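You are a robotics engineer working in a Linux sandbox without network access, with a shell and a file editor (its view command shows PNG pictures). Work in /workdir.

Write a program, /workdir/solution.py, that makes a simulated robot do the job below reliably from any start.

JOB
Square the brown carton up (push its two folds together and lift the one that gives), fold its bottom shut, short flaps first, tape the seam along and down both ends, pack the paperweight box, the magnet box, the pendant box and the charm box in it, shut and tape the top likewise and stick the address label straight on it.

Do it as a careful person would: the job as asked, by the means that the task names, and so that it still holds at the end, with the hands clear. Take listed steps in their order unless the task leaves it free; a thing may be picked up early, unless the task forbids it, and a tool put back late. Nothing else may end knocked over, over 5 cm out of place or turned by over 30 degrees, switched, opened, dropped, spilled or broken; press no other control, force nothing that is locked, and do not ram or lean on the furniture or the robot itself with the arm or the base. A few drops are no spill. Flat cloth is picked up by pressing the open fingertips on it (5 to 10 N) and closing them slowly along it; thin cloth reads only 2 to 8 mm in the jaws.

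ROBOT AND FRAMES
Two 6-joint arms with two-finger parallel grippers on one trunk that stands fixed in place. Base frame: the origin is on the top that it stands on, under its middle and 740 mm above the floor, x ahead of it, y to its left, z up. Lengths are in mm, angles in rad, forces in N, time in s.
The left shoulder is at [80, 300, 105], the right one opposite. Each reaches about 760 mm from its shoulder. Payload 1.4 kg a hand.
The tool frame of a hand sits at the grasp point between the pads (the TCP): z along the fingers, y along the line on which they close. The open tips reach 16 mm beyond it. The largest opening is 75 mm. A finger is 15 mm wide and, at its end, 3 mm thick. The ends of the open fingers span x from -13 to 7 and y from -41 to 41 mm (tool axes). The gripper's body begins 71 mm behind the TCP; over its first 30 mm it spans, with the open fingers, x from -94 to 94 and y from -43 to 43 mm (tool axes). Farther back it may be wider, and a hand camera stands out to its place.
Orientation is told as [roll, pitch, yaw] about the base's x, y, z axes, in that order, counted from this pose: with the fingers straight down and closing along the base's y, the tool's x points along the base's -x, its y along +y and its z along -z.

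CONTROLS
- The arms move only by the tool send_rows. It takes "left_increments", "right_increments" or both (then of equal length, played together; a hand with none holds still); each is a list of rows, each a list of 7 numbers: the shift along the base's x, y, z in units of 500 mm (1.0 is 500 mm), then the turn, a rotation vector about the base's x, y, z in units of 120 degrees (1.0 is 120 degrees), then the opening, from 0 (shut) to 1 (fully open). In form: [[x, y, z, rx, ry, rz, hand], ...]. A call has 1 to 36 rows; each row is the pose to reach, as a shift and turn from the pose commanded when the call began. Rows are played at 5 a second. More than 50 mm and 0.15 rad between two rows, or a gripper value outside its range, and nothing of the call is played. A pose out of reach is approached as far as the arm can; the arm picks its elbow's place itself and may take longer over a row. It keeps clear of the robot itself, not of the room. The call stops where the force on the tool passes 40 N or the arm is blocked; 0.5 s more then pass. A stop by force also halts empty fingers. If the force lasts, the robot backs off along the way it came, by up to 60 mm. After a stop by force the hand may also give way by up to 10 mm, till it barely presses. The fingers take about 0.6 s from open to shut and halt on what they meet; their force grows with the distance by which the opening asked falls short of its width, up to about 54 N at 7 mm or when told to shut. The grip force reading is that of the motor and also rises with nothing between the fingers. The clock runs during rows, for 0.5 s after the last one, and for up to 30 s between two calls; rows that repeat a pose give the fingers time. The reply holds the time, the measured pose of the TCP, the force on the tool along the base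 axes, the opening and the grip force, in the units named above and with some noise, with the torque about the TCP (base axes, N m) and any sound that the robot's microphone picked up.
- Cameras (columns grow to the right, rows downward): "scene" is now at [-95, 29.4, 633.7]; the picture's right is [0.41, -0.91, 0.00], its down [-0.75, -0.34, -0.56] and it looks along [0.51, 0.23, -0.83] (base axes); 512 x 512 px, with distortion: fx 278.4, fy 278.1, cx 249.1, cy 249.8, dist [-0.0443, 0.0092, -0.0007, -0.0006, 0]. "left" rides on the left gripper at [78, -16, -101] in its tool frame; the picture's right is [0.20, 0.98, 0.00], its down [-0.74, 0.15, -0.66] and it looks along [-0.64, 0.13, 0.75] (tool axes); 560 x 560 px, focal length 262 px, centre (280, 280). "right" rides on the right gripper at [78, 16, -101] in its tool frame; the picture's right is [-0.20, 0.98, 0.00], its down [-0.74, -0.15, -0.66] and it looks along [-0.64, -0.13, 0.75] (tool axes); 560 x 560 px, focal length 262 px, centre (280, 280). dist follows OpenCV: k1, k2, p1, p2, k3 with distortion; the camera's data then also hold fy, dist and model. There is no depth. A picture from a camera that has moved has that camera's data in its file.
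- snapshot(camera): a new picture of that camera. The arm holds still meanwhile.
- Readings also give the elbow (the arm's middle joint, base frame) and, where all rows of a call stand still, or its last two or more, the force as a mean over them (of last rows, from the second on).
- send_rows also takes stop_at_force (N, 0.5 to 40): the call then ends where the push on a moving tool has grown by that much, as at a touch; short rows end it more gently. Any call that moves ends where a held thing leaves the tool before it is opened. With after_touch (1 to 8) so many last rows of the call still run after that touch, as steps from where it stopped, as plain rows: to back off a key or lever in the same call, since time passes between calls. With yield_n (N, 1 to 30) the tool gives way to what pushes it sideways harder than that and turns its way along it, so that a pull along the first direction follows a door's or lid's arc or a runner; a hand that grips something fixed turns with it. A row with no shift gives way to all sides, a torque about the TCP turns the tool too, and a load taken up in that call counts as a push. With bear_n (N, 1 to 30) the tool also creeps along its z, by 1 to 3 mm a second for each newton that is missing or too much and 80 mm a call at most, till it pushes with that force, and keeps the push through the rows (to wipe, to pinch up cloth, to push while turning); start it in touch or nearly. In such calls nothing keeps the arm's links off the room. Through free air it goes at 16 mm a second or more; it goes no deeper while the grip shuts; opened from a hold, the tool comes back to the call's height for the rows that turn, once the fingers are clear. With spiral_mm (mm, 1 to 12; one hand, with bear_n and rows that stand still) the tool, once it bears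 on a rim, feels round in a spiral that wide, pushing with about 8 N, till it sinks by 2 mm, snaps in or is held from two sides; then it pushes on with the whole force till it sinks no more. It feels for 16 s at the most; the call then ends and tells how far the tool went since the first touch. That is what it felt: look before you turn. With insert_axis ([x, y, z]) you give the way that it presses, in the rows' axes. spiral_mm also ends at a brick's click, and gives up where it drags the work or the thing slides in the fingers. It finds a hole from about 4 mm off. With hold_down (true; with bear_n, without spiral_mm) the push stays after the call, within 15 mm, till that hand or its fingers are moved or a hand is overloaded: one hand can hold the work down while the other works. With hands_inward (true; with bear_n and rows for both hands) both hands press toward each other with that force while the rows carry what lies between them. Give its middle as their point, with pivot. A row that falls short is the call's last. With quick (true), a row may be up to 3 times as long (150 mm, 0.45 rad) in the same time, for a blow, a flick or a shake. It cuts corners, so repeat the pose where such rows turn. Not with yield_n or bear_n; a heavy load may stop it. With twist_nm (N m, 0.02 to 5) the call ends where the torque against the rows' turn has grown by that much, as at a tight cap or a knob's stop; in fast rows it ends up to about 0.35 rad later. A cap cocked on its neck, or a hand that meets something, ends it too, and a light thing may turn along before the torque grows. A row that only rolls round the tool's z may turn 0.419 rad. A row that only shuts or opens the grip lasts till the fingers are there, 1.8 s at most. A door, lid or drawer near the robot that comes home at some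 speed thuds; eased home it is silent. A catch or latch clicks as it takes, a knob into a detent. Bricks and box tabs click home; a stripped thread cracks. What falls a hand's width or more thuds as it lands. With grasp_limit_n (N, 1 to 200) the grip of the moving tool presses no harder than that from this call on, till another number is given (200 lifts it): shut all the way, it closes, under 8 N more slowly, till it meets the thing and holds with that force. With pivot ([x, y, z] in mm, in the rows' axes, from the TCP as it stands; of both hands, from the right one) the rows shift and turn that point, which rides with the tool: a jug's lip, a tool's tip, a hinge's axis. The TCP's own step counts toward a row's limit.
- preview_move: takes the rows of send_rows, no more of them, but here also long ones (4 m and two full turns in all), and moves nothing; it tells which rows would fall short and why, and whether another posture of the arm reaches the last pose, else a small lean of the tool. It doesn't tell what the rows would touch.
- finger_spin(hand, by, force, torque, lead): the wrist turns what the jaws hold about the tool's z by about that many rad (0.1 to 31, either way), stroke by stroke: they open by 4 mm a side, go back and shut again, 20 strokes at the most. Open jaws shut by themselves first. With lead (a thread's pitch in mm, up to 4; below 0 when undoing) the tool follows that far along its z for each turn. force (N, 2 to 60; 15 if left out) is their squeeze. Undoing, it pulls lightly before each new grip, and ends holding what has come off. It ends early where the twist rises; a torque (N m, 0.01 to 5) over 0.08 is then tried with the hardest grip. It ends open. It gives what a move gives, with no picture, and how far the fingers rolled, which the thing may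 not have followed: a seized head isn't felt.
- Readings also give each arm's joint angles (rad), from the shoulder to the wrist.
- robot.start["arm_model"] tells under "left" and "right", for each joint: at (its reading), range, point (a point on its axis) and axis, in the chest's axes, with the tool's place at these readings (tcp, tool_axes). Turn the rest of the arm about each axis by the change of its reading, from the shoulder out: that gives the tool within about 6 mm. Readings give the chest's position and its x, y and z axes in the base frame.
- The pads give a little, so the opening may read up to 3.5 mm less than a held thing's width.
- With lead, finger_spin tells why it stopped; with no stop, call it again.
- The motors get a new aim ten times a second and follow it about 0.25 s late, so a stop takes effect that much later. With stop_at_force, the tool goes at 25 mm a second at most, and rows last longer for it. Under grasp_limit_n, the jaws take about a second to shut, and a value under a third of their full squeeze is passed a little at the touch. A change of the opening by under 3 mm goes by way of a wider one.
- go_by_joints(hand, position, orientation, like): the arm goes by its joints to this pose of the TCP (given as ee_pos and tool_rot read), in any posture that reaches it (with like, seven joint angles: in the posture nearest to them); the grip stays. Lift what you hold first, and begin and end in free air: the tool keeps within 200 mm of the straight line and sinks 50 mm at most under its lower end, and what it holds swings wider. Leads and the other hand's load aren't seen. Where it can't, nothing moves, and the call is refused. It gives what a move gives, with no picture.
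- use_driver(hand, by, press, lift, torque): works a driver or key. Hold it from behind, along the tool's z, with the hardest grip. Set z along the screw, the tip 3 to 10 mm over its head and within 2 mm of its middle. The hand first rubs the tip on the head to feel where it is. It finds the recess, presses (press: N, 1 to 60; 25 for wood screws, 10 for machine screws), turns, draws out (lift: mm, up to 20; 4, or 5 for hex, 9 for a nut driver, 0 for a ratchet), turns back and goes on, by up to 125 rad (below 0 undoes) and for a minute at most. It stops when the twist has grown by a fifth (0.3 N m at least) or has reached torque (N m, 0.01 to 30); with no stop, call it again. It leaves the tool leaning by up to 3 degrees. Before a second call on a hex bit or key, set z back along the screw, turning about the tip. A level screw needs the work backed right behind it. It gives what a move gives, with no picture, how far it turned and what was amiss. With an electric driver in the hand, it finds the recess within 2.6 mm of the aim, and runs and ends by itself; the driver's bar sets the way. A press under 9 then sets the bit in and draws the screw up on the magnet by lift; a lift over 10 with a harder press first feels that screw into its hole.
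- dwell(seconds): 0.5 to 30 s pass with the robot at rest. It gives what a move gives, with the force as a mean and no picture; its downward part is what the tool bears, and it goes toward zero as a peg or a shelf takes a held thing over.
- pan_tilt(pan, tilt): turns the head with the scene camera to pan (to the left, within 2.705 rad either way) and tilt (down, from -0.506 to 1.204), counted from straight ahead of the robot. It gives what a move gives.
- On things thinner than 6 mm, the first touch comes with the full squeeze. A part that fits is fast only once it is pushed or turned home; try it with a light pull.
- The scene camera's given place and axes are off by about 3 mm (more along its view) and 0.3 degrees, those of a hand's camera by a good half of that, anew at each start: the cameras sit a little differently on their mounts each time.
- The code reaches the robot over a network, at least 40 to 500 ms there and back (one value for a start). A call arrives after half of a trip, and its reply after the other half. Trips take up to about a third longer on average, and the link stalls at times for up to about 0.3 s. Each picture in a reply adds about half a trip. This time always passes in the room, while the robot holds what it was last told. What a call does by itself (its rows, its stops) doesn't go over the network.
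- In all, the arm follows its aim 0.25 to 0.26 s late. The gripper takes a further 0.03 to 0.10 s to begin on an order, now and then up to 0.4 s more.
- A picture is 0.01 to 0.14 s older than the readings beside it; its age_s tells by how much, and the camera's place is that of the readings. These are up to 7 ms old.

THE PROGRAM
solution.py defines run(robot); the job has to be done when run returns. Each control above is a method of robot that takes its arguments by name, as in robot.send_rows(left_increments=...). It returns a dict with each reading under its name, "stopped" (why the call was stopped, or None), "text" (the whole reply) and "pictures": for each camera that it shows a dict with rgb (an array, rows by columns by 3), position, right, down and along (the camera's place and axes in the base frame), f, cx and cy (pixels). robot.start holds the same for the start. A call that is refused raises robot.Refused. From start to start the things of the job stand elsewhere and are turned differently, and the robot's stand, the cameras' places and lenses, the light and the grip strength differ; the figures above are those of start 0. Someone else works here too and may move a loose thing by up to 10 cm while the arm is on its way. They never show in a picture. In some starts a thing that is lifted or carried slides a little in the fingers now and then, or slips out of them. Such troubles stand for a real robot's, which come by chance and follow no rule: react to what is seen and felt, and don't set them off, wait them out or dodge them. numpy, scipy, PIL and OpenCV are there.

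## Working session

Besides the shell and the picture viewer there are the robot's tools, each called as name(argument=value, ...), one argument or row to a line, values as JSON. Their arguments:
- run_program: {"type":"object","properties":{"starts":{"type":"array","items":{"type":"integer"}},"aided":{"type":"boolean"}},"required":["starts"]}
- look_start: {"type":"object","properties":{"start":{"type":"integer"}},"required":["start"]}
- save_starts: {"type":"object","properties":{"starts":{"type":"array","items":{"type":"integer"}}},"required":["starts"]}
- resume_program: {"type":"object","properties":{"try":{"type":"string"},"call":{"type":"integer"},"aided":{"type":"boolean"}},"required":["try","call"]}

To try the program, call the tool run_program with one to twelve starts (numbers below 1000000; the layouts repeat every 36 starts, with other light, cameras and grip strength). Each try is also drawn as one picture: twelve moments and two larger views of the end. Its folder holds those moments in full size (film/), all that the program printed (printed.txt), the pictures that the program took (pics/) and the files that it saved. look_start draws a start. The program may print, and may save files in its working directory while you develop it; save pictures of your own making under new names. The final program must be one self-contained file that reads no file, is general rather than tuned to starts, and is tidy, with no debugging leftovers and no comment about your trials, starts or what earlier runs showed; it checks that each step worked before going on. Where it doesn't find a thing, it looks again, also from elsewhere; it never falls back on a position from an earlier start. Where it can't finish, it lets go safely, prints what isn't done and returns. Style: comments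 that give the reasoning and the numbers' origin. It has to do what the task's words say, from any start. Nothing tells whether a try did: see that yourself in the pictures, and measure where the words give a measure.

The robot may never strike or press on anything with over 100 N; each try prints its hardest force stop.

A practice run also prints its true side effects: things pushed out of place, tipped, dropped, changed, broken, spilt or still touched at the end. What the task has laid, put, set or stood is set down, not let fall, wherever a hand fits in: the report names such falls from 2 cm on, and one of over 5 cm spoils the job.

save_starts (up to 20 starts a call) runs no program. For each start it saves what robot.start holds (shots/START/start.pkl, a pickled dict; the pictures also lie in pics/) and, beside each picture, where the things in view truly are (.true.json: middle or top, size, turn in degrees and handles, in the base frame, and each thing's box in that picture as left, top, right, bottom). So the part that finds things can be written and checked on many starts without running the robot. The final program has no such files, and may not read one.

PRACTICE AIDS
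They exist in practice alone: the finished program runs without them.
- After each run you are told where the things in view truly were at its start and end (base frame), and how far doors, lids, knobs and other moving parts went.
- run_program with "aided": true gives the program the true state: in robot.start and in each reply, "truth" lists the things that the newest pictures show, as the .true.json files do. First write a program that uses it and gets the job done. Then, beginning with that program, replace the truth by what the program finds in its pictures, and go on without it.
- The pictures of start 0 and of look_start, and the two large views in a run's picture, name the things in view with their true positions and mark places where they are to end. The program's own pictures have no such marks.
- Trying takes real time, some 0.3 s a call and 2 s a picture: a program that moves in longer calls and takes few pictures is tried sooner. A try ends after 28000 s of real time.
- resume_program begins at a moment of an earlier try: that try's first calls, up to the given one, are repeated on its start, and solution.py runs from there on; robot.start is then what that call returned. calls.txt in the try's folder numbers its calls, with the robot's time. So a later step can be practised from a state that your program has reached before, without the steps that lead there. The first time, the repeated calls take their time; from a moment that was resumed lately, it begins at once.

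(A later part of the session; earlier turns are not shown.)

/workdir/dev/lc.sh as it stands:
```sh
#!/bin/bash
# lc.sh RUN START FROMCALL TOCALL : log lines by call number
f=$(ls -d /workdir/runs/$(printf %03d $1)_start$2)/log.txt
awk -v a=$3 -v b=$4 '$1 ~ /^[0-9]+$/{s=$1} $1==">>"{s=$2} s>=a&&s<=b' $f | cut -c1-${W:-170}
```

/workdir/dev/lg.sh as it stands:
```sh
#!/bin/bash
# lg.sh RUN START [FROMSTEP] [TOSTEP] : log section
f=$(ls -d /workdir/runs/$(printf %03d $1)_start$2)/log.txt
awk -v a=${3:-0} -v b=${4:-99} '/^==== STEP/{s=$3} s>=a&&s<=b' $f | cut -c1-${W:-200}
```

```bash
cd /workdir && W=165 dev/lg.sh 108 1325 2 3 | grep -v "^[0-9]* [0-9]*s  \|^   [a-bd-z]\|^   charm" | head -48
```

```text
==== STEP 2 laying the flat carton in front
97 SEE lay_flat_carton:75 carton [ 277. -270.] [90.] ov 0.98 | true [ 277. -270.    8.] a=-90 ez=[-100.   -0.    0.] th=2 
98 159s drag:12 L [187 -135  87] off[-1 4 2] 1d F[-2 5 -3] g0
99 160s drag:12 R [366 -402  91] off[0 -1 6] 1d F[0 -1 2] g0
100 162s drag:13 L [187 -139  68] off[-1 0 3] 1d F[-0 -1 2] g0 R [367 -401  71] off[0 -0 6] 1d F[0 -1 1] g0
101 162s drag:13 L [187 -139  68] off[-2 -0 3] 1d F[-1 2 -1] g0 R [366 -400  70] off[0 0 5] 1d F[-0 -1 1] g0
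104 CONFIRM carton [ 279. -270.] [90.] ov 0.96 was [ 277. -270.] [90.]
105 166s drag:16 L [185 -138  12] off[-3 2 2] 0d F[0 -3 6] g0 R [364 -399  12] off[-2 2 2] 1d F[1 -1 5] g0
106 167s drag:18 L [196 -135  13] off[-19 -5  3] 3d F[-4 0 8] g0 R [374 -394  7] off[-21 -4 -3] 4d F[-5 -2 7] g0
107 169s drag:21 L [216 -128  12] off[-18 -3  2] 3d F[-5 3 7] g0 R [393 -389  7] off[-23 -3 -3] 5d F[-4 -2 7] g0
108 170s drag:21 L [216 -129  12] off[-17 -2  2] 3d F[-4 2 8] g0 R [393 -389  6] off[-25 -3 -4] 5d F[-6 0 7] g0
109 171s drag:22 L [214 -130  14] off[-3 -1 2] 1d F[2 -4 3] g0 R [392 -392  9] off[-1 -2 3] 1d F[4 -1 2] g0
110 172s drag:23 L [215 -128  78] off[-0 2 -7] 1d F[-1 6 -2] g0 R [394 -390  78] off[-1 -0 -7] 1d F[-2 0 -2] g0
111 SEE lay_flat_carton:75 carton [ 307. -262.] [90.] ov 0.98 | true [ 306. -262.    6.] a=-90 ez=[-100.    1.   -0.] th=2 
CHECKPOINT before step 3 squaring the carton up call 112 t 174.1 cpu 30
==== STEP 3 squaring the carton up
113 SEE lay_flat_carton:75 carton [ 307. -262.] [89.] ov 0.98 | true [ 306. -262.    6.] a=-90 ez=[-100.    1.   -0.] th=2 
114 178s open_carton:116 L [309 -79 59] off[1 -1 -4] 1d F[2 -3 0] g6
115 180s open_carton:116 R [308 -449  67] off[3 -4 5] 2d F[-2 1 0] g0
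116 181s open_carton:117 L [311 -81 29] off[3 -2 6] 1d F[-1 0 2] g6 R [306 -449  27] off[1 -3 5] 1d F[-1 1 2] g0
117 182s open_carton:117 L [307 -78 24] off[2 -1 1] 1d F[1 -1 1] g6 R [303 -445  24] off[-0 -3 2] 1d F[1 -0 1] g0
118 CONFIRM carton [ 306. -261.] [89.] ov 0.98 was [ 307. -262.] [89.]
119 184s open_carton:119 L [303 -73  2] off[-2 3 -1] 2d F[-1 -0 0] g6 R [304 -447  3] off[1 -4 1] 1d F[-0 0 1] g0
120 186s open_carton:126 L [304 -72  1] off[0 1 -0] 1d F[1 -2 2] g6 R [307 -424  2] off[3 -13  2] 3d F[1 -5 5] g0
121 188s open_carton:128 R [309 -424  3] off[2 -0 2] 1d F[-0 1 5] g0
122 189s open_carton:143 L [305 -78  6] off[1 -6 5] 1d F[0 7 0] g5 R [307 -422  3] off[-2 3 -1] 1d F[-2 -5 6] g0
123 190s open_carton:145 L [304 -104  54] off[-0 -32 28] 8d F[2 -0 -0] g6 R [293 -391  11] off[-17 34  7] 10d F[-0 -2 -1] g0
124 192s open_carton:148 L [296 -124  95] off[-7 -33 19] 9d F[-1 1 -3] g6 R [290 -371  31] off[-20 53 28] 17d F[2 -4 -0] g0
125 195s open_carton:152 L [302 -10 138] off[-1 -8 -8] 1d F[1 -1 -1] g6 R [305 -200  17] off[-4 15 14] 6d F[3 -2 -0] g0
126 196s set_creases:180 L [305 -25 114] off[-7  8 -20] 4d F[-2 2 -2] g30
127 199s set_creases:182 R [308 -340 113] off[-0 5 0] 0d F[-2 3 -1] g0
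128 202s set_creases:183 L [308 -104  80] off[-3  5 -12] 2d F[-2 3 0] g30
129 205s set_creases:184 L [299 34 197] off[0 -1 -8] 1d F[-1 -0 -2] g30
130 SEE square_up:195 carton [ 300. -297.] [87.  5.] ov 0.96 | true [ 303. -220.    7.] a=-93 ez=[-100.    6.    1.] th=2 
FAILED square_up:195 check:27 Trouble: the carton has not stayed open
While squaring the carton up: the carton has not stayed open.
REVIEW tube
   carton [ 317. -155.] [ 87. 188.] | [ 301. -228.    6.] a=-93 ez=[-100.    5.    0.] th=2 
==== STEP 3 squaring the carton up
143 229s raise_walls:168 L [313 -21 186] off[-1 3 4] 1d F[-1 0 -0] g30
144 231s raise_walls:168 R [312 -283  54] off[1 -3 2] 1d F[0 0 1] g0
145 232s raise_walls:169 L [316 -40 170] off[-1 1 7] 1d F[0 -0 2] g30
146 233s raise_walls:169 L [318 -41 163] off[-0 0 7] 1d F[0 1 0] g30
147 236s raise_walls:170 L [324 -62 139] off[1 -0 7] 1d F[1 0 2] g30 R [320 -262  13] off[8 -0 11] 3d F[1 -6 10] g0
FAILED square_up:193 raise_walls:171 check:27 Trouble: a finger has landed on something else
While squaring the carton up: a finger has landed on something else.
REVIEW tube
   carton [ 321. -135.] [ 89. 188.] | [ 306. -214.    6.] a=-92 ez=[-100.    3.    0.] th=2 
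```

```bash
cd /workdir && W=150 dev/lc.sh 108 1251 193 222 | grep -v "^[0-9]* [0-9]*s  \|^   [a-fh-z]\|^     clear"; echo; grep -B8 "FAILED" runs/108_start1140/log.txt | cut -c1-150
```

```text
193 CONFIRM gun [166. 536.] [-178.] ov 0.88 was [166. 537.] [-178.]
194 283s pick_up:19 L [206 557 17] off[2 2 5] 1d F[0 1 0] g60
195 284s pick_up:22 L [205 556 11] off[2 1 5] 1d F[0 0 2] g60
196 286s pick_up:23 L [205 556 11] off[1 1 4] 1d F[0 1 1] g22
197 287s take_gun:49 L [202 554 124] off[-4 -2 2] 1d F[-2 -2 -2] g22
  >> 198 stopped in row 3 (left hand): the held thing left the tool; the commanded pose is now the measured one
   STOP right from [  2.  -1.  81.  82. -52. -14.] to [  8.  -7.  76.  63. -54.  20.] 3 rows; now [  4.  -3.  79.  75. -52.  -1.] read [ 4. -4.  0. 79
FAILED tape:226 roll_tape:124 hold_shut:106 travel:476 move:305 play:346 check:27 Trouble: a move ended early (stopped in row 3 (left hand): the held 
While taping the bottom: a move ended early (stopped in row 3 (left hand): the held thing left the tool; the commanded pose is now the measured one).
REVIEW upturned
   gun [158. 573.] [-178.] | [170.0, 597.0, 46.0] -175.0 tilt 90
==== STEP 7 taping the bottom
211 308s pick_up:12 L [163 588 114] off[0 -3 2] 0d F[-1 -2 -1] g60
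215 312s find:108 L [328 425 231] off[-2 5 1] 1d F[1 2 4] g60
216 313s find:108 R [332 -419 229] off[2 1 -1] 1d F[1 0 2] g0
222 SEE pick_up:13 gun [309. 587.] [-190.] ov 0.65 | true [170.0, 597.0, 46.0] -175.0 tilt 90

325 547s pick_up:12 R [375 -309 254] off[3 4 -4] 1d F[-1 -0 0] g50
326 548s pick_up:12 R [342 -344 137] off[4 -0 3] 2d F[-1 1 -0] g74
329 SEE pick_up:13 pendant box [ 379. -333.] 14.0 ov 0.93 | true [382.0, -330.0, 28.0] -167.0 tilt 0
330 552s pick_up:16 R [369 -338 110] off[-2 -3 1] 1d F[-6 1 -2] g74
331 553s pick_up:17 R [375 -337  93] off[4 -2 9] 1d F[3 1 7] g74
332 554s pick_up:17 R [375 -335  91] off[9 -3 7] 2d F[4 -0 6] g74
334 CONFIRM pendant box [ 379. -331.] 14.0 ov 0.93 was [ 379. -333.] 14.0
335 556s pick_up:19 R [384 -338  79] off[17 -6 45] 8d F[-5 5 20] g74
FAILED pack:282 pack_one:262 pick_up:21 check:27 Trouble: a finger has landed on the pendant box
```

```bash
cd /workdir && ls && wc -l src/*.py && cat dev/build.py && cat solution.py
```

```text
dev
pics
runs
shots
solution.py
src
src_092
src_108
start0
tab.py
   481 src/a_core.py
   336 src/b_sight.py
   120 src/c_things.py
   203 src/d_bench.py
   438 src/e_carton.py
   440 src/f_tools.py
    82 src/g_run.py
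  2100 total
"""build.py [dev]: writes solution.py, either the single file or the dev stub"""
import glob,sys
if len(sys.argv)>1:
    text="import sys; sys.path.insert(0,'/workdir/dev')\nfrom drv import *\ndef run(robot): drive(robot,retry=True)\n"
else:
    text=''.join(l for f in sorted(glob.glob('/workdir/src/[a-z]_*.py')) for l in open(f) if '#DEV' not in l)
    compile(text,'solution.py','exec')
open('/workdir/solution.py','w').write(text); print(len(text.split('\n')),'lines')
import sys; sys.path.insert(0,'/workdir/dev')
from drv import *
def run(robot): drive(robot,retry=True)
```

```bash
cd /workdir && cat src/a_core.py
```

```text
import contextlib
import copy
import functools
import itertools

import numpy as np
import cv2
from scipy import ndimage, optimize
from scipy.spatial.transform import Rotation

# ---------------------------------------------------------------- geometry (mm, rad, N)

HANDS = ('left', 'right')
SIDE = {'left': 1, 'right': -1}
X, Y, UP = np.eye(3)
LEVEL = np.array([1., 1., 0.])
DEG = np.pi / 180
POINTING_DOWN = np.diag([-1., 1., -1.])     # the tool's axes at roll = pitch = yaw = 0


class Trouble(Exception):
    """A step didn't work."""


def check(condition, what):
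    if not condition:
        raise Trouble(what)


def vec(*a):
    return np.array(a, float)


def norm(v):
    return float(np.linalg.norm(v))


def unit(v):
    return np.asarray(v, float) / norm(v)


def heading(a):
    return vec(np.cos(a), np.sin(a), 0)


def angle_of(v):
    return float(np.arctan2(v[1], v[0]))


def wrap(a, period=2 * np.pi):
    return (a + period / 2) % period - period / 2


def turn(v):
    """Rotation matrix of a rotation vector."""
    return cv2.Rodrigues(np.asarray(v, float))[0]


def turn_of(R):
    return Rotation.from_matrix(R).as_rotvec()


def frame(z, x):
    """Axes with this z, and with x as near to the given one as can be."""
    z = unit(z)
    x = unit(x - z * (z @ x))
    return np.column_stack([x, np.cross(z, x), z])


def down(yaw, lean=0., toward=None):
    """Fingers down and closing across yaw, the tips leaning out toward a heading (yaw unless given)."""
    toward = yaw if toward is None else toward
    return turn(-lean * heading(toward + np.pi / 2)) @ turn(yaw * UP) @ POINTING_DOWN


def slab(middle, yaw, length, width, z0, z1):
    """The corners of an upright box."""
    corners = np.array([(x * length / 2, y * width / 2, z) for x in (-1, 1) for y in (-1, 1) for z in (z0, z1)])
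    return vec(*middle[:2], 0) + corners @ turn(yaw * UP).T


# ---------------------------------------------------------------- the arms

# Link lengths and joint ranges are those of robot.start["arm_model"], with both arms in one sign convention.
NOMINAL_BASE = {'left': vec(60, 300, 105), 'right': vec(60, -300, 105)}
BASE = dict(NOMINAL_BASE)
UPPER_ARM, FOREARM, FOREARM_BEND, WRIST = 264., 252.2, 0.2402, 74.
TCP_FROM_WRIST = vec(44, 0, 166.2)
LOW = vec(-2.583, -1.536, 0.035, -1.536, -1.536, -2.059)
HIGH = vec(2.583, 2.059, 3.054, 1.536, 1.536, 2.059)
STIFFNESS = vec(80, 80, 80, 10, 10, 10) * 1000      # N mm per rad: joint lag against the torque read
TIP = vec(0, 0, 16)                                 # the fingertips in the tool frame
NO_LIMIT = 200                                      # as a limit of the grip's force


def chain(hand, q):
    """TCP, tool axes, and a point on and the axis of each joint."""
    A = turn(q[0] * UP)
    shoulder = BASE[hand] + 20 * A[:, 0]
    elbow = shoulder + A @ turn(q[1] * Y) @ UP * UPPER_ARM
    pitch = elbow + A @ turn((q[1] + q[2] - FOREARM_BEND) * Y) @ UP * FOREARM
    H = A @ turn((q[1] + q[2] + q[3]) * Y)
    wrist = pitch + WRIST * H[:, 2]
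    R = H @ turn(q[4] * X) @ turn(q[5] * UP)
    points = np.array([BASE[hand], shoulder, elbow, pitch, wrist, wrist])
    axes = np.array([UP, A[:, 1], A[:, 1], A[:, 1], H[:, 0], R[:, 2]])
    return wrist + R @ TCP_FROM_WRIST, R, points, axes


def joints_for(hand, p, R):
    """The joint angles for a pose, and how far they are from the ends of their ranges (below 0: out of reach)."""
    d = p - R @ TCP_FROM_WRIST - BASE[hand]
    yaw = angle_of(d)
    M = turn(-yaw * UP) @ R
    pitch = (np.arctan2(M[0, 2], M[2, 2]) + np.pi / 4) % (2 * np.pi) - np.pi / 4
    out, up = np.hypot(d[0], d[1]) - 20 - WRIST * np.sin(pitch), d[2] - WRIST * np.cos(pitch)
    span = np.hypot(out, up)
    bend = np.arccos(np.clip((span ** 2 - UPPER_ARM ** 2 - FOREARM ** 2) / (2 * UPPER_ARM * FOREARM), -1, 1))
    shoulder = np.arctan2(out, up) - np.arctan2(FOREARM * np.sin(bend), UPPER_ARM + FOREARM * np.cos(bend))
    elbow = bend + FOREARM_BEND
    q = vec(yaw, shoulder, elbow, pitch - shoulder - elbow, np.arcsin(np.clip(-M[1, 2], -1, 1)),
            np.arctan2(M[1, 0], M[1, 1]))
    return q, min((q - LOW).min(), (HIGH - q).min(), (UPPER_ARM + FOREARM - span) / 100)


def reach(hand, aim):
    """joints_for an aim. High up or far out, the wrist can't bend enough for the fingers to point down: they then
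    lean outward about the aim's point, till the wrist has 0.1 rad to spare."""
    R = aim.R
    for _ in range(30):
        q, margin = joints_for(hand, aim.p - R @ aim.at, R)
        over = q[3] - (HIGH[3] - .1)
        if over < .001:
            break
        R = turn(-min(.4 * over, .06) * heading(q[0] + np.pi / 2)) @ R
    return q, margin


def torques(hand, q, force, at):
    """Joint torques with which the arm pushes with force at a point of the tool."""
    p, R, points, axes = chain(hand, q)
    return np.cross(axes, p + R @ at - points) @ force


def bearing(hand, p):
    return angle_of(p - BASE[hand])


class Aim:
    """Where a point of the tool (the fingertips unless given) is to be, the tool's axes, the opening in mm (None:
    as it is) and the force with which that point is to push there."""

    def __init__(self, p, R, gap=None, push=(0, 0, 0), at=TIP):
        self.p, self.R, self.gap, self.push, self.at = np.array(p, float), R, gap, np.array(push, float), at

    def but(self, shift=0., **changes):
        a = Aim(self.p + shift, self.R, self.gap, self.push, self.at)
        a.__dict__.update(changes)
        return a

    def back(self, by):
        """The same, drawn back along the fingers and not pushing."""
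        return self.but(-by * self.R[:, 2], push=np.zeros(3))


PARK = {h: Aim((330, SIDE[h] * 420, 230), down(SIDE[h] * .4, .6)) for h in HANDS}       # out of the head's view of the work
AHEAD = {h: Aim((400, SIDE[h] * 290, 150), down(0, .2)) for h in HANDS}                 # and of what lies beside it

# Balls (x, y, z, radius) that cover a finger and the rest of the hand, in the tool frame, and the camera's mast.
# The sizes are those of the robot's own parts as its cameras show them.
FINGER_BALLS = np.array([(-2, 2, 7, 9), (-8, 3, -12, 15), (-18, 4, -38, 24), (-55, 2, -47, 19), (-80, 2, -54, 13)], float)
HAND_BALLS = np.array([(x, y, -77, 24) for x in (-10, -44, -77) for y in (-25, 25)]
                      + [(-44, 0, -120, 34), (-44, 0, -166, 36), (25, 0, -118, 12), (52, 0, -113, 17)], float)
CAMERA_BALL = {'left': vec(86, -17, -111, 26), 'right': vec(86, 17, -111, 26)}
MAST_BALLS = np.array([(0, 0, 30, 52), (0, 0, 90, 48), (-130, 0, 640, 90)]
                      + [(-160 * t, 0, 130 + 490 * t, 24) for t in np.linspace(0, 1, 14)])
NO_BALLS = np.zeros((0, 4))
ARM_BALLS = 16      # the last balls of Arms.balls: from the wrist's motor back to the foot


def gaps_between(A, B):
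    return np.linalg.norm(A[:, None, :3] - B[None, :, :3], axis=2) - A[:, None, 3] - B[None, :, 3]


class Block:
    """Something to keep clear of: an upright box with this heading round each of its parts. The boxes go on far
    under the table, so that the gap to a thing's footprint is the one along the table, even where they overlap."""

    def __init__(self, parts, yaw):
        self.R = turn(yaw * UP)
        low, high = (np.array([end(part @ self.R, axis=0) for part in parts]) for end in (np.min, np.max))
        low[:, 2] = -1000
        self.middles, self.halves = (high + low)[:, None] / 2, (high - low)[:, None] / 2

    def floor(self):
        """Points all over its footprint, as balls without a radius."""
        steps = np.linspace(-1, 1, 13)
        points = (self.middles + self.halves * vec(*[(x, y, 0) for x in steps for y in steps])).reshape(-1, 3)
        return np.c_[points @ self.R.T, 0 * points[:, 0]]

    def gaps(self, balls):
        d = np.abs(balls[:, :3] @ self.R - self.middles) - self.halves
        return (np.linalg.norm(np.maximum(d, 0), axis=2) + np.minimum(d.max(2), 0)).min(0) - balls[:, 3]


def plain_block(middle, yaw, length, width, height):
    return Block([slab(middle, yaw, length, width, 0, height)], yaw)


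class Arms:
    """Moves both arms. The joints are springs of known stiffness, so a force is had by commanding the joints
    beyond the pose by torque / stiffness, and a surface is felt by how far the tool stays behind. All angles kept
    here are true ones: the reading plus that joint's offset."""

    def __init__(self, robot):
        self.robot, self.reply = robot, robot.start
        BASE.update(NOMINAL_BASE)
        self.offset = {h: np.zeros(6) for h in HANDS}
        self.shift = {h: np.zeros(3) for h in HANDS}
        self.home = {h: self.joints(h) for h in HANDS}
        self.sent = dict(self.home)
        self.aim = {h: Aim(self.point(h), self.axes(h), 75.) for h in HANDS}
        self.load = dict.fromkeys(HANDS)            # weight of a held tool and where in the tool frame it acts
        self.held = dict.fromkeys(HANDS, NO_BALLS)      # balls that cover what the hand holds
        self.blocks = {}
        self.table = 360, -360, 360                 # its front, right and left edge: at least so much, since the arms stand on it
        self.margin = 25                            # the clearance that is sought where there is a choice of poses
        self.sounds = []
        self.chance = np.random.default_rng(0)

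    def call(self, name, **arguments):
        self.reply = getattr(self.robot, name)(**arguments)
        for line in self.reply['text'].split('\n'):
            if line.startswith('heard:'):
                self.sounds += line[6:].replace(',', ' ').split()
        return self.reply

    def heard(self):
        """The sounds since this was last asked."""
        sounds, self.sounds = self.sounds, []
        return sounds

    def joints(self, hand):
        R = Rotation.from_euler('xyz', self.reply[hand + '_tool_rot']).as_matrix() @ POINTING_DOWN
        return joints_for(hand, self.reply[hand + '_ee_pos'] + self.shift[hand], R)[0] + self.offset[hand]

    def axes(self, hand):
        return chain(hand, self.joints(hand))[1]

    def point(self, hand, at=TIP):
        p, R = chain(hand, self.joints(hand))[:2]
        return p + R @ at

    def gap(self, hand):
        return self.reply[hand + '_gripper_width']

    def force(self, hand):
        return np.array(self.reply[hand + '_ft_force'])

    def set_offset(self, hand, offset, shift):
        self.shift[hand], BASE[hand] = shift, NOMINAL_BASE[hand] + shift
        self.sent[hand] = self.sent[hand] + offset - self.offset[hand]
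        self.offset[hand] = offset
        self.aim[hand] = Aim(*chain(hand, self.sent[hand])[:2], self.aim[hand].gap, at=0 * X)

    def command(self, hand, aim):
        q, margin = reach(hand, aim)
        if margin < -0.1:
            raise Trouble(f'the {hand} hand cannot reach {aim.p.round()}')
        torque = torques(hand, q, aim.push, aim.at)
        if self.load[hand]:
            torque = torque + torques(hand, q, self.load[hand][0] * UP, self.load[hand][1])
        return np.clip(q + torque / STIFFNESS, LOW + .02 + self.offset[hand], HIGH - .02 + self.offset[hand])

    def between(self, hand, start, q0, end, t, by_joints):
        if by_joints:
            return q0 + t * (self.command(hand, end) - q0)
        p0 = start.p + start.R @ (end.at - start.at)
        R = turn(t * turn_of(end.R @ start.R.T)) @ start.R
        aim = Aim(p0 + t * (end.p - p0), R, None, start.push + t * (end.push - start.push), end.at)
        return self.command(hand, aim) + (1 - t) * (q0 - self.command(hand, start))     # a change of load fades in

    def move(self, left=None, right=None, speed=150., spin=.65, by_joints=False, rest=0, **options):
        """Takes each hand through an aim or a list of aims; the two lists are kept in step. Speeds are per
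        second; rest is a number of rows for which the last pose is kept."""
        ways = {h: w if isinstance(w, list) else [w] for h, w in zip(HANDS, (left, right)) if w is not None}
        rows, last = {h: [] for h in ways}, dict(self.sent)
        for i in range(max(map(len, ways.values()))):
            ends = {h: w[min(i, len(w) - 1)] for h, w in ways.items()}
            ends = {h: a if a.gap is not None else a.but(gap=self.aim[h].gap) for h, a in ends.items()}
            count = 1
            while True:
                part = {h: [self.between(h, self.aim[h], last[h], ends[h], (k + 1) / count, by_joints)
                            for k in range(count)] for h in ways}
                over = max(self.excess(h, [last[h]] + part[h], speed, spin) for h in ways)
                if over <= 1:
                    break
                if count > 150:
                    raise Trouble('the way to a pose passes a twist of the wrist')
                count = max(count + 1, int(np.ceil(count * over)))
            for h in ways:
                gaps = np.linspace(self.aim[h].gap, ends[h].gap, count + 1)[1:]
                rows[h] += zip(part[h], gaps)
                self.aim[h], last[h] = ends[h], part[h][-1]
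        self.play({h: r + r[-1:] * rest for h, r in rows.items()}, **options)

    def follow(self, *stages, **options):
        """move, through stages that each hold an aim for every hand that takes part."""
        self.move(**{h: [stage[h] for stage in stages] for h in stages[0]}, **options)

    def settle(self, along=np.ones(3), speed=80, **aims):
        """Goes to the aims, then on by what friction and sag have left of the way. Returns those additions."""
        self.move(**aims, speed=speed)
        extra = {h: along * np.clip(a.p - self.point(h, a.at), -20, 20) for h, a in aims.items()}
        self.move(**{h: a.but(extra[h]) for h, a in aims.items()}, speed=speed)
        return extra

    def as_read(self, hand, q):
        p, R = chain(hand, q - self.offset[hand])[:2]
        return p - self.shift[hand], R

    def excess(self, hand, qs, speed, spin):
        """The longest of these rows, in parts of what is allowed (five rows a second, 50 mm and 0.15 rad at most).
        Near a twist of the wrist its joints swing much faster than the tool, so they get a limit of their own."""
        poses = [self.as_read(hand, q) for q in qs]
        return max(abs(np.diff(qs, axis=0)).max() / .25,
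                   *(max(norm(b[0] - a[0]) / min(speed / 5, 49), norm(turn_of(b[1] @ a[1].T)) / min(spin / 5, .148))
                     for a, b in zip(poses, poses[1:])))

    def play(self, rows, **arguments):
        count = len(next(iter(rows.values())))
        for first in range(0, count, 36):
            for h, r in rows.items():
                p0, R0 = self.as_read(h, self.sent[h])
                arguments[h + '_increments'] = [
                    [*((p - p0) / 500).tolist(), *(turn_of(R @ R0.T) / (120 * DEG)).tolist(), float(gap / 75)]
                    for (p, R), gap in ((self.as_read(h, q), gap) for q, gap in r[first:first + 36])]
            reply = self.call('send_rows', **arguments)
            self.sent.update({h: r[first:first + 36][-1][0] for h, r in rows.items()})
            why = reply['stopped'] or next((s for s in reply['text'].split('\n') if 'out of reach' in s), None)
            if why:
                # A wrist that is level bends so far under a load that it may count as blocked in the last row, in
                # free air. Then the work goes on, once the other hand presses as before.
                aims = dict(self.aim)
                self.relax()
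                check(any(self.load[h] and f'row {count - first} ({h} hand): the arm was blocked' in why for h in rows),
                      f'a move ended early ({why})')
                self.move(**{h: aim for h, aim in aims.items() if not self.load[h]}, speed=60)

    def relax(self):
        """A call that ends early changes the commanded poses of both hands. This makes them known ones again:
        where the hands are."""
        for h in HANDS:
            self.aim[h] = Aim(self.point(h), self.axes(h), self.aim[h].gap)
            self.sent[h] = self.command(h, self.aim[h])
            p, R = self.as_read(h, self.sent[h])
            try:
                self.call('go_by_joints', hand=h, position=p.tolist(),
                          orientation=Rotation.from_matrix(R @ POINTING_DOWN).as_euler('xyz').tolist())
            except self.robot.Refused:
                self.sent[h] = self.joints(h)

    def grip(self, hand, gap, **options):
        """Jaws that open from a strained hold may end the call as out of reach, which does no harm."""
        with contextlib.suppress(Trouble):
            self.move(**{hand: self.aim[hand].but(gap=gap)}, rest=5 if options else 3, **options)

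    def withdraw(self, hand):
        """Backs a hand out of what it is in or on: along its fingers or, where that is out of reach, straight up."""
        for _ in range(5):
            gaps = self.clearances(hand, self.sent[hand], self.fixed_balls(hand))
            if min(gaps[2], *gaps[6:]) > 20:
                return
            ways = self.aim[hand].back(35).but(12 * UP), self.aim[hand].but(35 * UP)
            self.move(**{hand: min(ways, key=lambda aim: self.crowding({hand: aim}, touching=self.blocks) // 1500)}, speed=80)

    def balls(self, hand, q, gap=None):
        """Balls that cover the arm and what it holds."""
        p, R, (foot, shoulder, elbow, pitch, wrist, _), axes = chain(hand, q)
        finger = FINGER_BALLS + vec(0, (self.aim[hand].gap if gap is None else gap) / 2, 0, 0)
        tool = np.vstack([self.held[hand], finger, finger * vec(1, -1, 1, 1), HAND_BALLS, CAMERA_BALL[hand]])
        forearm = turn(FOREARM_BEND * axes[1]) @ (pitch - elbow) * np.cos(FOREARM_BEND)     # it is set off the elbow
        arm = [(*(wrist - 58 * axes[4]), 44), (*((pitch + wrist) / 2 - 40 * axes[4]), 38), (*pitch, 40)]
        arm += [(*(pitch - t * forearm), r) for t, r in ((.17, 34), (.34, 34), (.5, 36), (.67, 40), (.84, 62), (1, 46))] + [(*elbow, 46)]
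        arm += [(*(elbow + t * (shoulder - elbow)), 36) for t in (.2, .4, .6, .8)] + [(*shoulder, 48), (*(foot - 55 * UP), 56)]
        return np.vstack([np.c_[p + tool[:, :3] @ R.T, tool[:, 3]], arm])

    def clearances(self, hand, q, fixed, gap=None, touching=()):
        """Gaps to the table, to what stands behind the robot, to fixed balls, to the arm itself, to the space over
        the arm's foot (where a pose no longer fixes the posture), of a load to the table's rim (the outer 50 mm,
        from where it could fall to the floor) and to each block."""
        B, (front, right, left) = self.balls(hand, q, gap), self.table
        out = (chain(hand, q)[2][4] - BASE[hand]) @ heading(q[0])
        x, y = B[:len(self.held[hand]), :2].mean(0) if len(self.held[hand]) else (0, 0)
        return vec((B[:-3, 2] - B[:-3, 3]).min(), (B[:, 0] - B[:, 3]).min() + 170, gaps_between(B, fixed).min(),
                   gaps_between(B[:-ARM_BALLS], B[-7:]).min(), out - 130, min(front - x, y - right, left - y) - 50,
                   *(k.gaps(B[:-2]).min() for name, k in self.blocks.items() if name not in touching))

    def crowding(self, *stages, touching=(), alone=False):
        """How ill the arms fit into these stages: the sum of the squares by which each clearance, and the joints'
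        leeway at 200 mm per rad, falls short of the margin. A lean that the reach forces on a hand counts likewise.
        With alone, an arm that has no aim in a stage is taken to be out of the way."""
        total = 0
        for stage in stages:
            postures = {h: reach(h, aim) for h, aim in stage.items()}
            for h, (q, leeway) in postures.items():
                other = HANDS[h == 'left']
                fixed = (np.vstack([MAST_BALLS, self.balls(other, postures[other][0], stage[other].gap)]) if other in stage
                         else MAST_BALLS if alone else self.fixed_balls(h))
                room = np.r_[200 * leeway, self.margin - 100 * norm(chain(h, q)[1] - stage[h].R),
                             self.clearances(h, q, fixed, stage[h].gap, touching)]
                total += (np.maximum(self.margin - room, 0) ** 2 + 10 * np.minimum(room, 0) ** 2).sum()
        return total

    def fixed_balls(self, hand):
        other = HANDS[hand == 'left']
        return np.vstack([MAST_BALLS, self.balls(other, self.joints(other))])

    def route(self, hand, aim, growth=1 / 12):
        """Joint angles through which the arm gets to an aim, 25 mm clear of everything: straight, or else along two
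        random trees grown from both ends. Where an end is nearer to something, the gap is to grow from there or, if
        it can't, not to shrink."""
        start, end, fixed = self.sent[hand], self.command(hand, aim), self.fixed_balls(hand)
        gap = max(self.aim[hand].gap, aim.gap or 0)
        at_start, at_end = (self.clearances(hand, q, fixed, gap) for q in (start, end))
        check(at_end[2] > 3, f'the {hand} hand has no room at {aim.p.round()}')
        lever = vec(500, 500, 400, 250, 200, 150)       # mm that a part of the hand moves per rad of each joint

        def roomy(q):
            need = np.minimum(at_start + growth * norm((q - start) * lever), at_end + growth * norm((q - end) * lever))
            return (self.clearances(hand, q, fixed, gap) >= np.minimum(need - 5, 25)).all()

        def free(a, b):
            steps = int(norm((b - a) * lever) / 20) + 2
            order = sorted(range(1, steps + 1), key=lambda k: -(k & -k))        # coarse ones first
            return all(roomy(a + (b - a) * k / steps) for k in order)

        def nearest(ways, q):
            return ways[np.linalg.norm((np.array([way[-1] for way in ways]) - q) * lever, axis=1).argmin()]

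        if free(start, end):
            return []
        trees = [[start]], [[end]]      # each tree as the ways from its root
        for k in range(4000):
            own, other = trees[k % 2], trees[1 - k % 2]
            target = start + (end - start) * self.chance.random() + self.chance.normal(size=6) * (100 + k / 5) / lever
            way = nearest(own, target)
            step = np.clip(target, LOW + .12, HIGH - .12) - way[-1]
            node = way[-1] + step * min(1, 150 / norm(step * lever))
            if free(way[-1], node):
                own.append(way + [node])
                rest = nearest(other, node)
                if free(node, rest[-1]):
                    way, short = (own[-1] + rest[::-1])[::1 - 2 * (k % 2)], []
                    while len(way) > 1:         # corners are cut where that is free
                        way = way[next(i for i in range(len(way) - 1, 0, -1) if i == 1 or free(way[0], way[i])):]
                        short.append(way[0])
                    return short[:-1]
        check(growth, f'there is no free way for the {hand} hand to {aim.p.round()}')
        return self.route(hand, aim, 0)

    def travel(self, **aims):
        """Takes the hands to these aims round whatever is in the way, one after the other. If each is in the
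        other's way, one is parked first."""
        for hand, aim in aims.items():
            try:
                detour = self.route(hand, aim)
                break
            except Trouble:
                if len(aims) == 1:
                    raise
        else:
            self.travel(right=PARK['right'])
            hand, aim, detour = 'left', aims['left'], self.route('left', aims['left'])
        for leg in [Aim(*chain(hand, q)[:2], at=0 * X) for q in detour] + [aim]:        # it halts at each corner
            self.move(**{hand: leg}, by_joints=True, speed=170 if self.load[hand] else 230, spin=.73)
        if norm(self.point(hand, aim.at) - aim.p) > (65 if self.load[hand] else 45):
            self.relax()
            raise Trouble(f'the {hand} hand has not arrived at {aim.p.round()}')
        if len(aims) == 2:
            self.travel(**{h: a for h, a in aims.items() if h != hand})
```

```bash
cd /workdir && cat src/g_run.py && cat dev/drv.py
```

```text
# ---------------------------------------------------------------- the job

STEPS = [('finding the things', get_bearings),
         ('making room', make_room),
         ('laying the flat carton in front', lay_flat_carton),  #DEV
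         ('squaring the carton up', square_up),
         ('standing it bottom up', stand_on_top_flaps),
         ('folding the short bottom flaps', fold_short_flaps),
         ('folding the long bottom flaps', shut),
         ('taping the bottom', tape),
         ('turning the carton upright', turn_upright),
         ('packing the goods', pack),
         ('folding the short top flaps', fold_short_flaps),
         ('folding the long top flaps', shut),
         ('taping the top', tape),
         ('sticking the label on', stick_label),
         ('putting the board and the gun back', tidy_up)]


def set_down(bench):
    """Lays what is carried back where it was taken from."""
    arms, (hand, name, pose, aim) = bench.arms, bench.carrying
    if arms.gap(hand) < 10 and name != 'label':         # it has slipped out, and is looked for from there
        bench.release()
        bench.note(name, np.r_[arms.point(hand)[:2], pose[2:]])
    elif name == 'gun':
        put_gun(bench, pose)
    else:
        arms.travel(**{hand: aim.but(90 * UP)})
        arms.move(**{hand: aim}, speed=70)
        arms.grip(hand, 75)
        bench.release()
        bench.note(name, pose)
        arms.move(**{hand: aim.but(90 * UP, gap=75)})


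def clear_hands(bench, keep=None):
    """Ends all pressing, takes the hands out of the work and empties them, without letting anything fall."""
    arms = bench.arms
    if 'carton' in bench.pose:      # flaps may have sprung up
        parts = [part for form, pose in bench.guesses() for part in KINDS[form].shape(pose)]
        arms.blocks['carton'] = Block([np.vstack(parts)], bench.pose['carton'][2])
    for h in HANDS:
        pinches = arms.gap(h) > arms.aim[h].gap + 1 and not (bench.carrying and bench.carrying[0] == h)
        with contextlib.suppress(Trouble):
            arms.move(**{h: Aim(arms.point(h), arms.axes(h), min(arms.gap(h) + 12, 75) if pinches else None)}, rest=2)
    for h in HANDS * 2:         # one hand may have to go before the other can
        with contextlib.suppress(Trouble):
            arms.withdraw(h)
    if bench.carrying and bench.carrying[1] != keep:
        set_down(bench)
    arms.travel(**PARK)


def work(bench, steps):
    """Does the steps in their order. One that fails is begun again from empty hands and a new look at all things."""
    for done, (name, step) in enumerate(steps):
        bench.maybe = []
        for bench.tries in range(5):
            bench.arms.margin = 25 + 8 * bench.tries        # that leads to other poses than those that failed
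            try:
                if bench.tries:
                    clear_hands(bench, keep='label')        # it would stick wherever it was laid
                if bench.tries and 'carton' in bench.pose:
                    bench.review()
                step(bench)
                break
            except (Trouble, bench.arms.robot.Refused) as trouble:
                print(f'While {name}: {trouble}.')
        else:
            try:
                clear_hands(bench)
            except (Trouble, bench.arms.robot.Refused) as trouble:
                print(f'While letting go: {trouble}.')
            print('Not done:', '; '.join(name for name, _ in steps[done:]) + '.')
            return


def run(robot):
    work(Bench(robot), STEPS)
"""driver for the full program in the simulator: logs moves and looks against the truth, writes checkpoints"""
from hx import *
import dv
def where(): return '.'.join([f'{x.name}:{x.lineno}' for x in traceback.extract_stack() if '/src/' in x.filename and 'a_core' not in x.filename and 'g_run' not in x.filename][-1:])
def true_carton(T):
    ths=[T[k]['now'] if k!='back wall' else 180-T[k]['now'] for k in('left wall','right wall','back wall') if k in T]
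    if not ths: return 'no truth'
    th=ths[0]*DEG; s=71.5*vec(-np.cos(th),np.sin(th),0); M=[];P=[]
    PARTS={'brown carton':('centre',-s),'back wall':('centre',s),'left wall':('centre',101.5*X),'right wall':('centre',-101.5*X)}
    for e,z in(('top',UP),('bottom',-UP)):
        PARTS.update({f'front {e} flap':('pivot',-s+50*z),f'back {e} flap':('pivot',s+50*z),f'left {e} flap':('pivot',101.5*X+47*z),f'right {e} flap':('pivot',-101.5*X+47*z)})
    for k,(key,m) in PARTS.items():
        if k in T: M.append(m); P.append(T[k][key])
    if len(M)<3: return 'no truth'
    M=np.array(M,float);P=np.array(P,float)
    R=Rotation.align_vectors(P-P.mean(0),M-M.mean(0))[0].as_matrix(); C=P.mean(0)-R@M.mean(0)
    return f'{C.round()} a={angle_of(R[:,0])/DEG:.0f} ez={np.round(R[:,2]*100)} th={th/DEG:.0f} '+' '.join(''.join(x[0] for x in k.split()[:2])+f"={t['now']:.0f}" for k,t in sorted(T.items()) if 'flap' in k and abs(t['now'])>2)
TRUE={'gun':'red tape gun','label':'address label','board':'goods board'}
def truth_of(b,name):
    T=b.arms.robot.fresh
    if name=='carton': return true_carton(T)
    t=T.get(TRUE.get(name,name)); return t and f"{t['centre']} {t['yaw']} tilt {t['tilt']}"
def failure():
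    e=sys.exc_info()[1]; return ' '.join(f'{x.name}:{x.lineno}' for x in traceback.extract_tb(e.__traceback__) if '/src/' in x.filename)+f' {type(e).__name__}: {e}'+('' if isinstance(e,Trouble) else traceback.format_exc()[-600:])
def fmt(p): return f'{p[:2].round()} {(p[2:]/DEG).round() if len(p)!=4 or p[3]<4 else (p[2]/DEG).round()}'
LABEL_LOOKS=False; BENCH=[]; done=set()
def inspect_far(b):
    top,a,e,n=b.box(); target=top+103*e-25*UP; rng=np.random.default_rng(3)
    V=[((v[1].p-target)@e/norm(v[1].p-target),h,v[1]) for h in HANDS for v in b.eyes.viewpoints(h,target,40,rng)]
    c,h,aim=max(V,key=lambda v:v[0])
    try:
        b.arms.travel(**{h:aim}); b.eyes.look(h); print('   FARLOOK',b.arms.robot.n,h,round(c,2)); b.arms.travel(**PARK); b.look('scene',top); print('   NEARLOOK',b.arms.robot.n)
    except Trouble as t: print('   FARLOOK failed',t)
def instrument():
    record(); move=Arms.move; see=Bench.see; match=Bench.match
    def m(s,left=None,right=None,**k):
        n0=len(s.sounds); move(s,left,right,**k); out=[]
        for h,w in zip(HANDS,(left,right)):
            if w is not None:
                a=s.aim[h]; p=s.point(h,a.at); out.append(f'{h[0].upper()} {p.round()} off{(p-a.p).round()} {norm(turn_of(s.axes(h)@a.R.T))/DEG:.0f}d F{s.force(h).round()} g{s.gap(h):.0f}'.replace('.','').replace('  ',' ').replace('[ ','['))
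        if not any(x.name=='tour' for x in traceback.extract_stack()): print(f'{s.robot.n} {s.reply["time"]:.0f}s',where(),*out)
        if LABEL_LOOKS and where().startswith('stick_label') and (s.aim['left'].gap<20) and s.aim['left'].p[2]>120 and s.aim['left'].p[1]<380:
            key=where()
            if key not in done:
                done.add(key); b=BENCH[0]; b.look('scene',s.aim['left'].p); b.eyes.look('left'); print('   LABEL',s.robot.n,truth_of(b,'label'),s.robot.fresh.get('address label',{}).get('foot_top_z'))
    def mt(s,name,pictures,guess,trust=0):
        r=match(s,name,pictures,guess,trust); s.last_overlap=r[1]
        if trust and not any(x.name=='review' for x in traceback.extract_stack()): print(f'{s.arms.robot.n} CONFIRM',name,fmt(r[0]),f'ov {r[1]:.2f} was',fmt(guess))
        return r
    def se(s,name,*c):
        r=see(s,name,*c); print(f'{s.arms.robot.n} SEE',where(),name,fmt(r),f'ov {s.last_overlap:.2f} | true',truth_of(s,name)); return r
    review=Bench.review
    def rv(s):
        try: review(s)
        finally:
            s.arms.robot.fresh=s.arms.robot.T; print('REVIEW',s.form)
            for k,p in s.pose.items(): print('  ',k,fmt(p),'|',truth_of(s,k))
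    Bench.review=rv
    play=Arms.play; relax=Arms.relax
    def pl(s,rows,**k): s.dbg=(dict(s.sent),rows); play(s,rows,**k); s.dbg=None
    def rl(s):
        if getattr(s,'dbg',None):
            sent,rows=s.dbg; s.dbg=None
            for h,r in rows.items():
                print('   STOP',h,'from',(sent[h]/DEG).round(),'to',(r[-1][0]/DEG).round(),len(r),'rows; now',(s.joints(h)/DEG).round(),'read',(np.array(s.reply[h+'_joint angles'])/DEG).round(),'F',s.force(h),'T',s.reply[h+'_torque'])
                print('     clear',dict(zip(['table','behind','fixed','self','column','rim']+list(s.blocks),s.clearances(h,s.joints(h),s.fixed_balls(h)).round().tolist())))
        relax(s)
    Arms.move=m; Bench.see=se; Bench.match=mt; Arms.play=pl; Arms.relax=rl
def save(b,i):
    b.arms.call('dwell',seconds=.5); r=b.arms.robot; b.arms.robot=None; rep=b.arms.reply; b.arms.reply={k:v for k,v in rep.items() if k not in('pictures','truth')}
    pickle.dump((b,i,r.n,r.T,dict(BASE)),open(f'ck_{rep["time"]:.1f}.pkl','wb')); b.arms.robot=r
    print('CHECKPOINT before step',i,STEPS[i][0] if i<len(STEPS) else 'end','call',r.n,'t',rep['time'],'cpu',round(time.process_time()))
def upgrade(b):
    """old checkpoints lack newer attributes"""
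    if not hasattr(b.arms,'chance'): b.arms.chance=np.random.default_rng(0)
    if not hasattr(b,'tries'): b.tries=0
    if not hasattr(b,'label_side'): b.label_side=None
    if not hasattr(b,'maybe'): b.maybe=[]
    if not hasattr(b.arms,'margin'): b.arms.margin=25
    if not hasattr(b.arms,'table'): b.arms.table=getattr(b.eyes,'table',None) or b.table
    if not hasattr(b.eyes,'samples'):
        b.eyes.table=b.table; b.eyes.samples={c:np.zeros((0,3)) for c in b.eyes.error}
        front,right,_=b.table
        for name, gap, height in (('counter', 28, 160), ('oven', 150, 425)): b.arms.blocks[name] = plain_block((front + gap + 312, right - gap - 300), 0, 600, 600, height)
def load(robot):
    t=robot.start['time']; C=[]
    for f in sorted(glob.glob('/workdir/runs/*/ck_*.pkl'),reverse=True):
        try: tt=float(os.path.basename(f)[3:-4])
        except ValueError: continue
        if abs(tt-t)<1.5:
            c=pickle.load(open(f,'rb')); C.append((abs(tt-t)+sum(norm(vec(*c[0].arms.reply[h+'_ee_pos'])-robot.start[h+'_ee_pos']) for h in HANDS),f,c))
    d,f,(b,i,n,T,base)=min(C,key=lambda c:round(c[0],1)); print('resumed',f,d); BASE.update(base)
    b.arms.robot=Spy(robot,n,T); upgrade(b)
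    return b,i
def drive(robot,upto=99,retry=False,extra=None):
    sys.stdout=open('log.txt','w',buffering=1); instrument()
    b,first=load(robot) if robot.start['time']>1 else (Bench(Spy(robot)),0)
    BENCH.append(b)
    try:
        if extra: return extra(b)
        if retry:
            def wrapped(i,f):
                def g(b):
                    if i>first and i not in seen: save(b,i)
                    seen.add(i); print('==== STEP',i,STEPS[i][0])
                    try: f(b)
                    except Exception: print('FAILED',failure()); raise
                    if i==0:
                        for k,p in b.pose.items(): b.arms.robot.fresh=b.arms.robot.T; print('  ',k,fmt(p),'|',truth_of(b,k))
                    if f is stick_label: b.look('scene',b.box()[0]); print('   LABELEND',b.arms.robot.n,truth_of(b,'label'),'|',true_carton(b.arms.robot.fresh))
                return g
            seen=set(); work(b,[(n,wrapped(i,f)) for i,(n,f) in list(enumerate(STEPS))[first:upto]])
        else:
            for i in range(first,min(upto,len(STEPS))):
                print('==== STEP',i,STEPS[i][0]); STEPS[i][1](b)
                if i==0:
                    for k,p in b.pose.items(): b.arms.robot.fresh=b.arms.robot.T; print('  ',k,fmt(p),'|',truth_of(b,k))
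                save(b,i+1)
    except Exception:
        print('FAILED',failure())
    for c in ('scene','left','right'):
        b.eyes.look(c)
        if c=='scene': print('END',true_carton(b.arms.robot.fresh))
```

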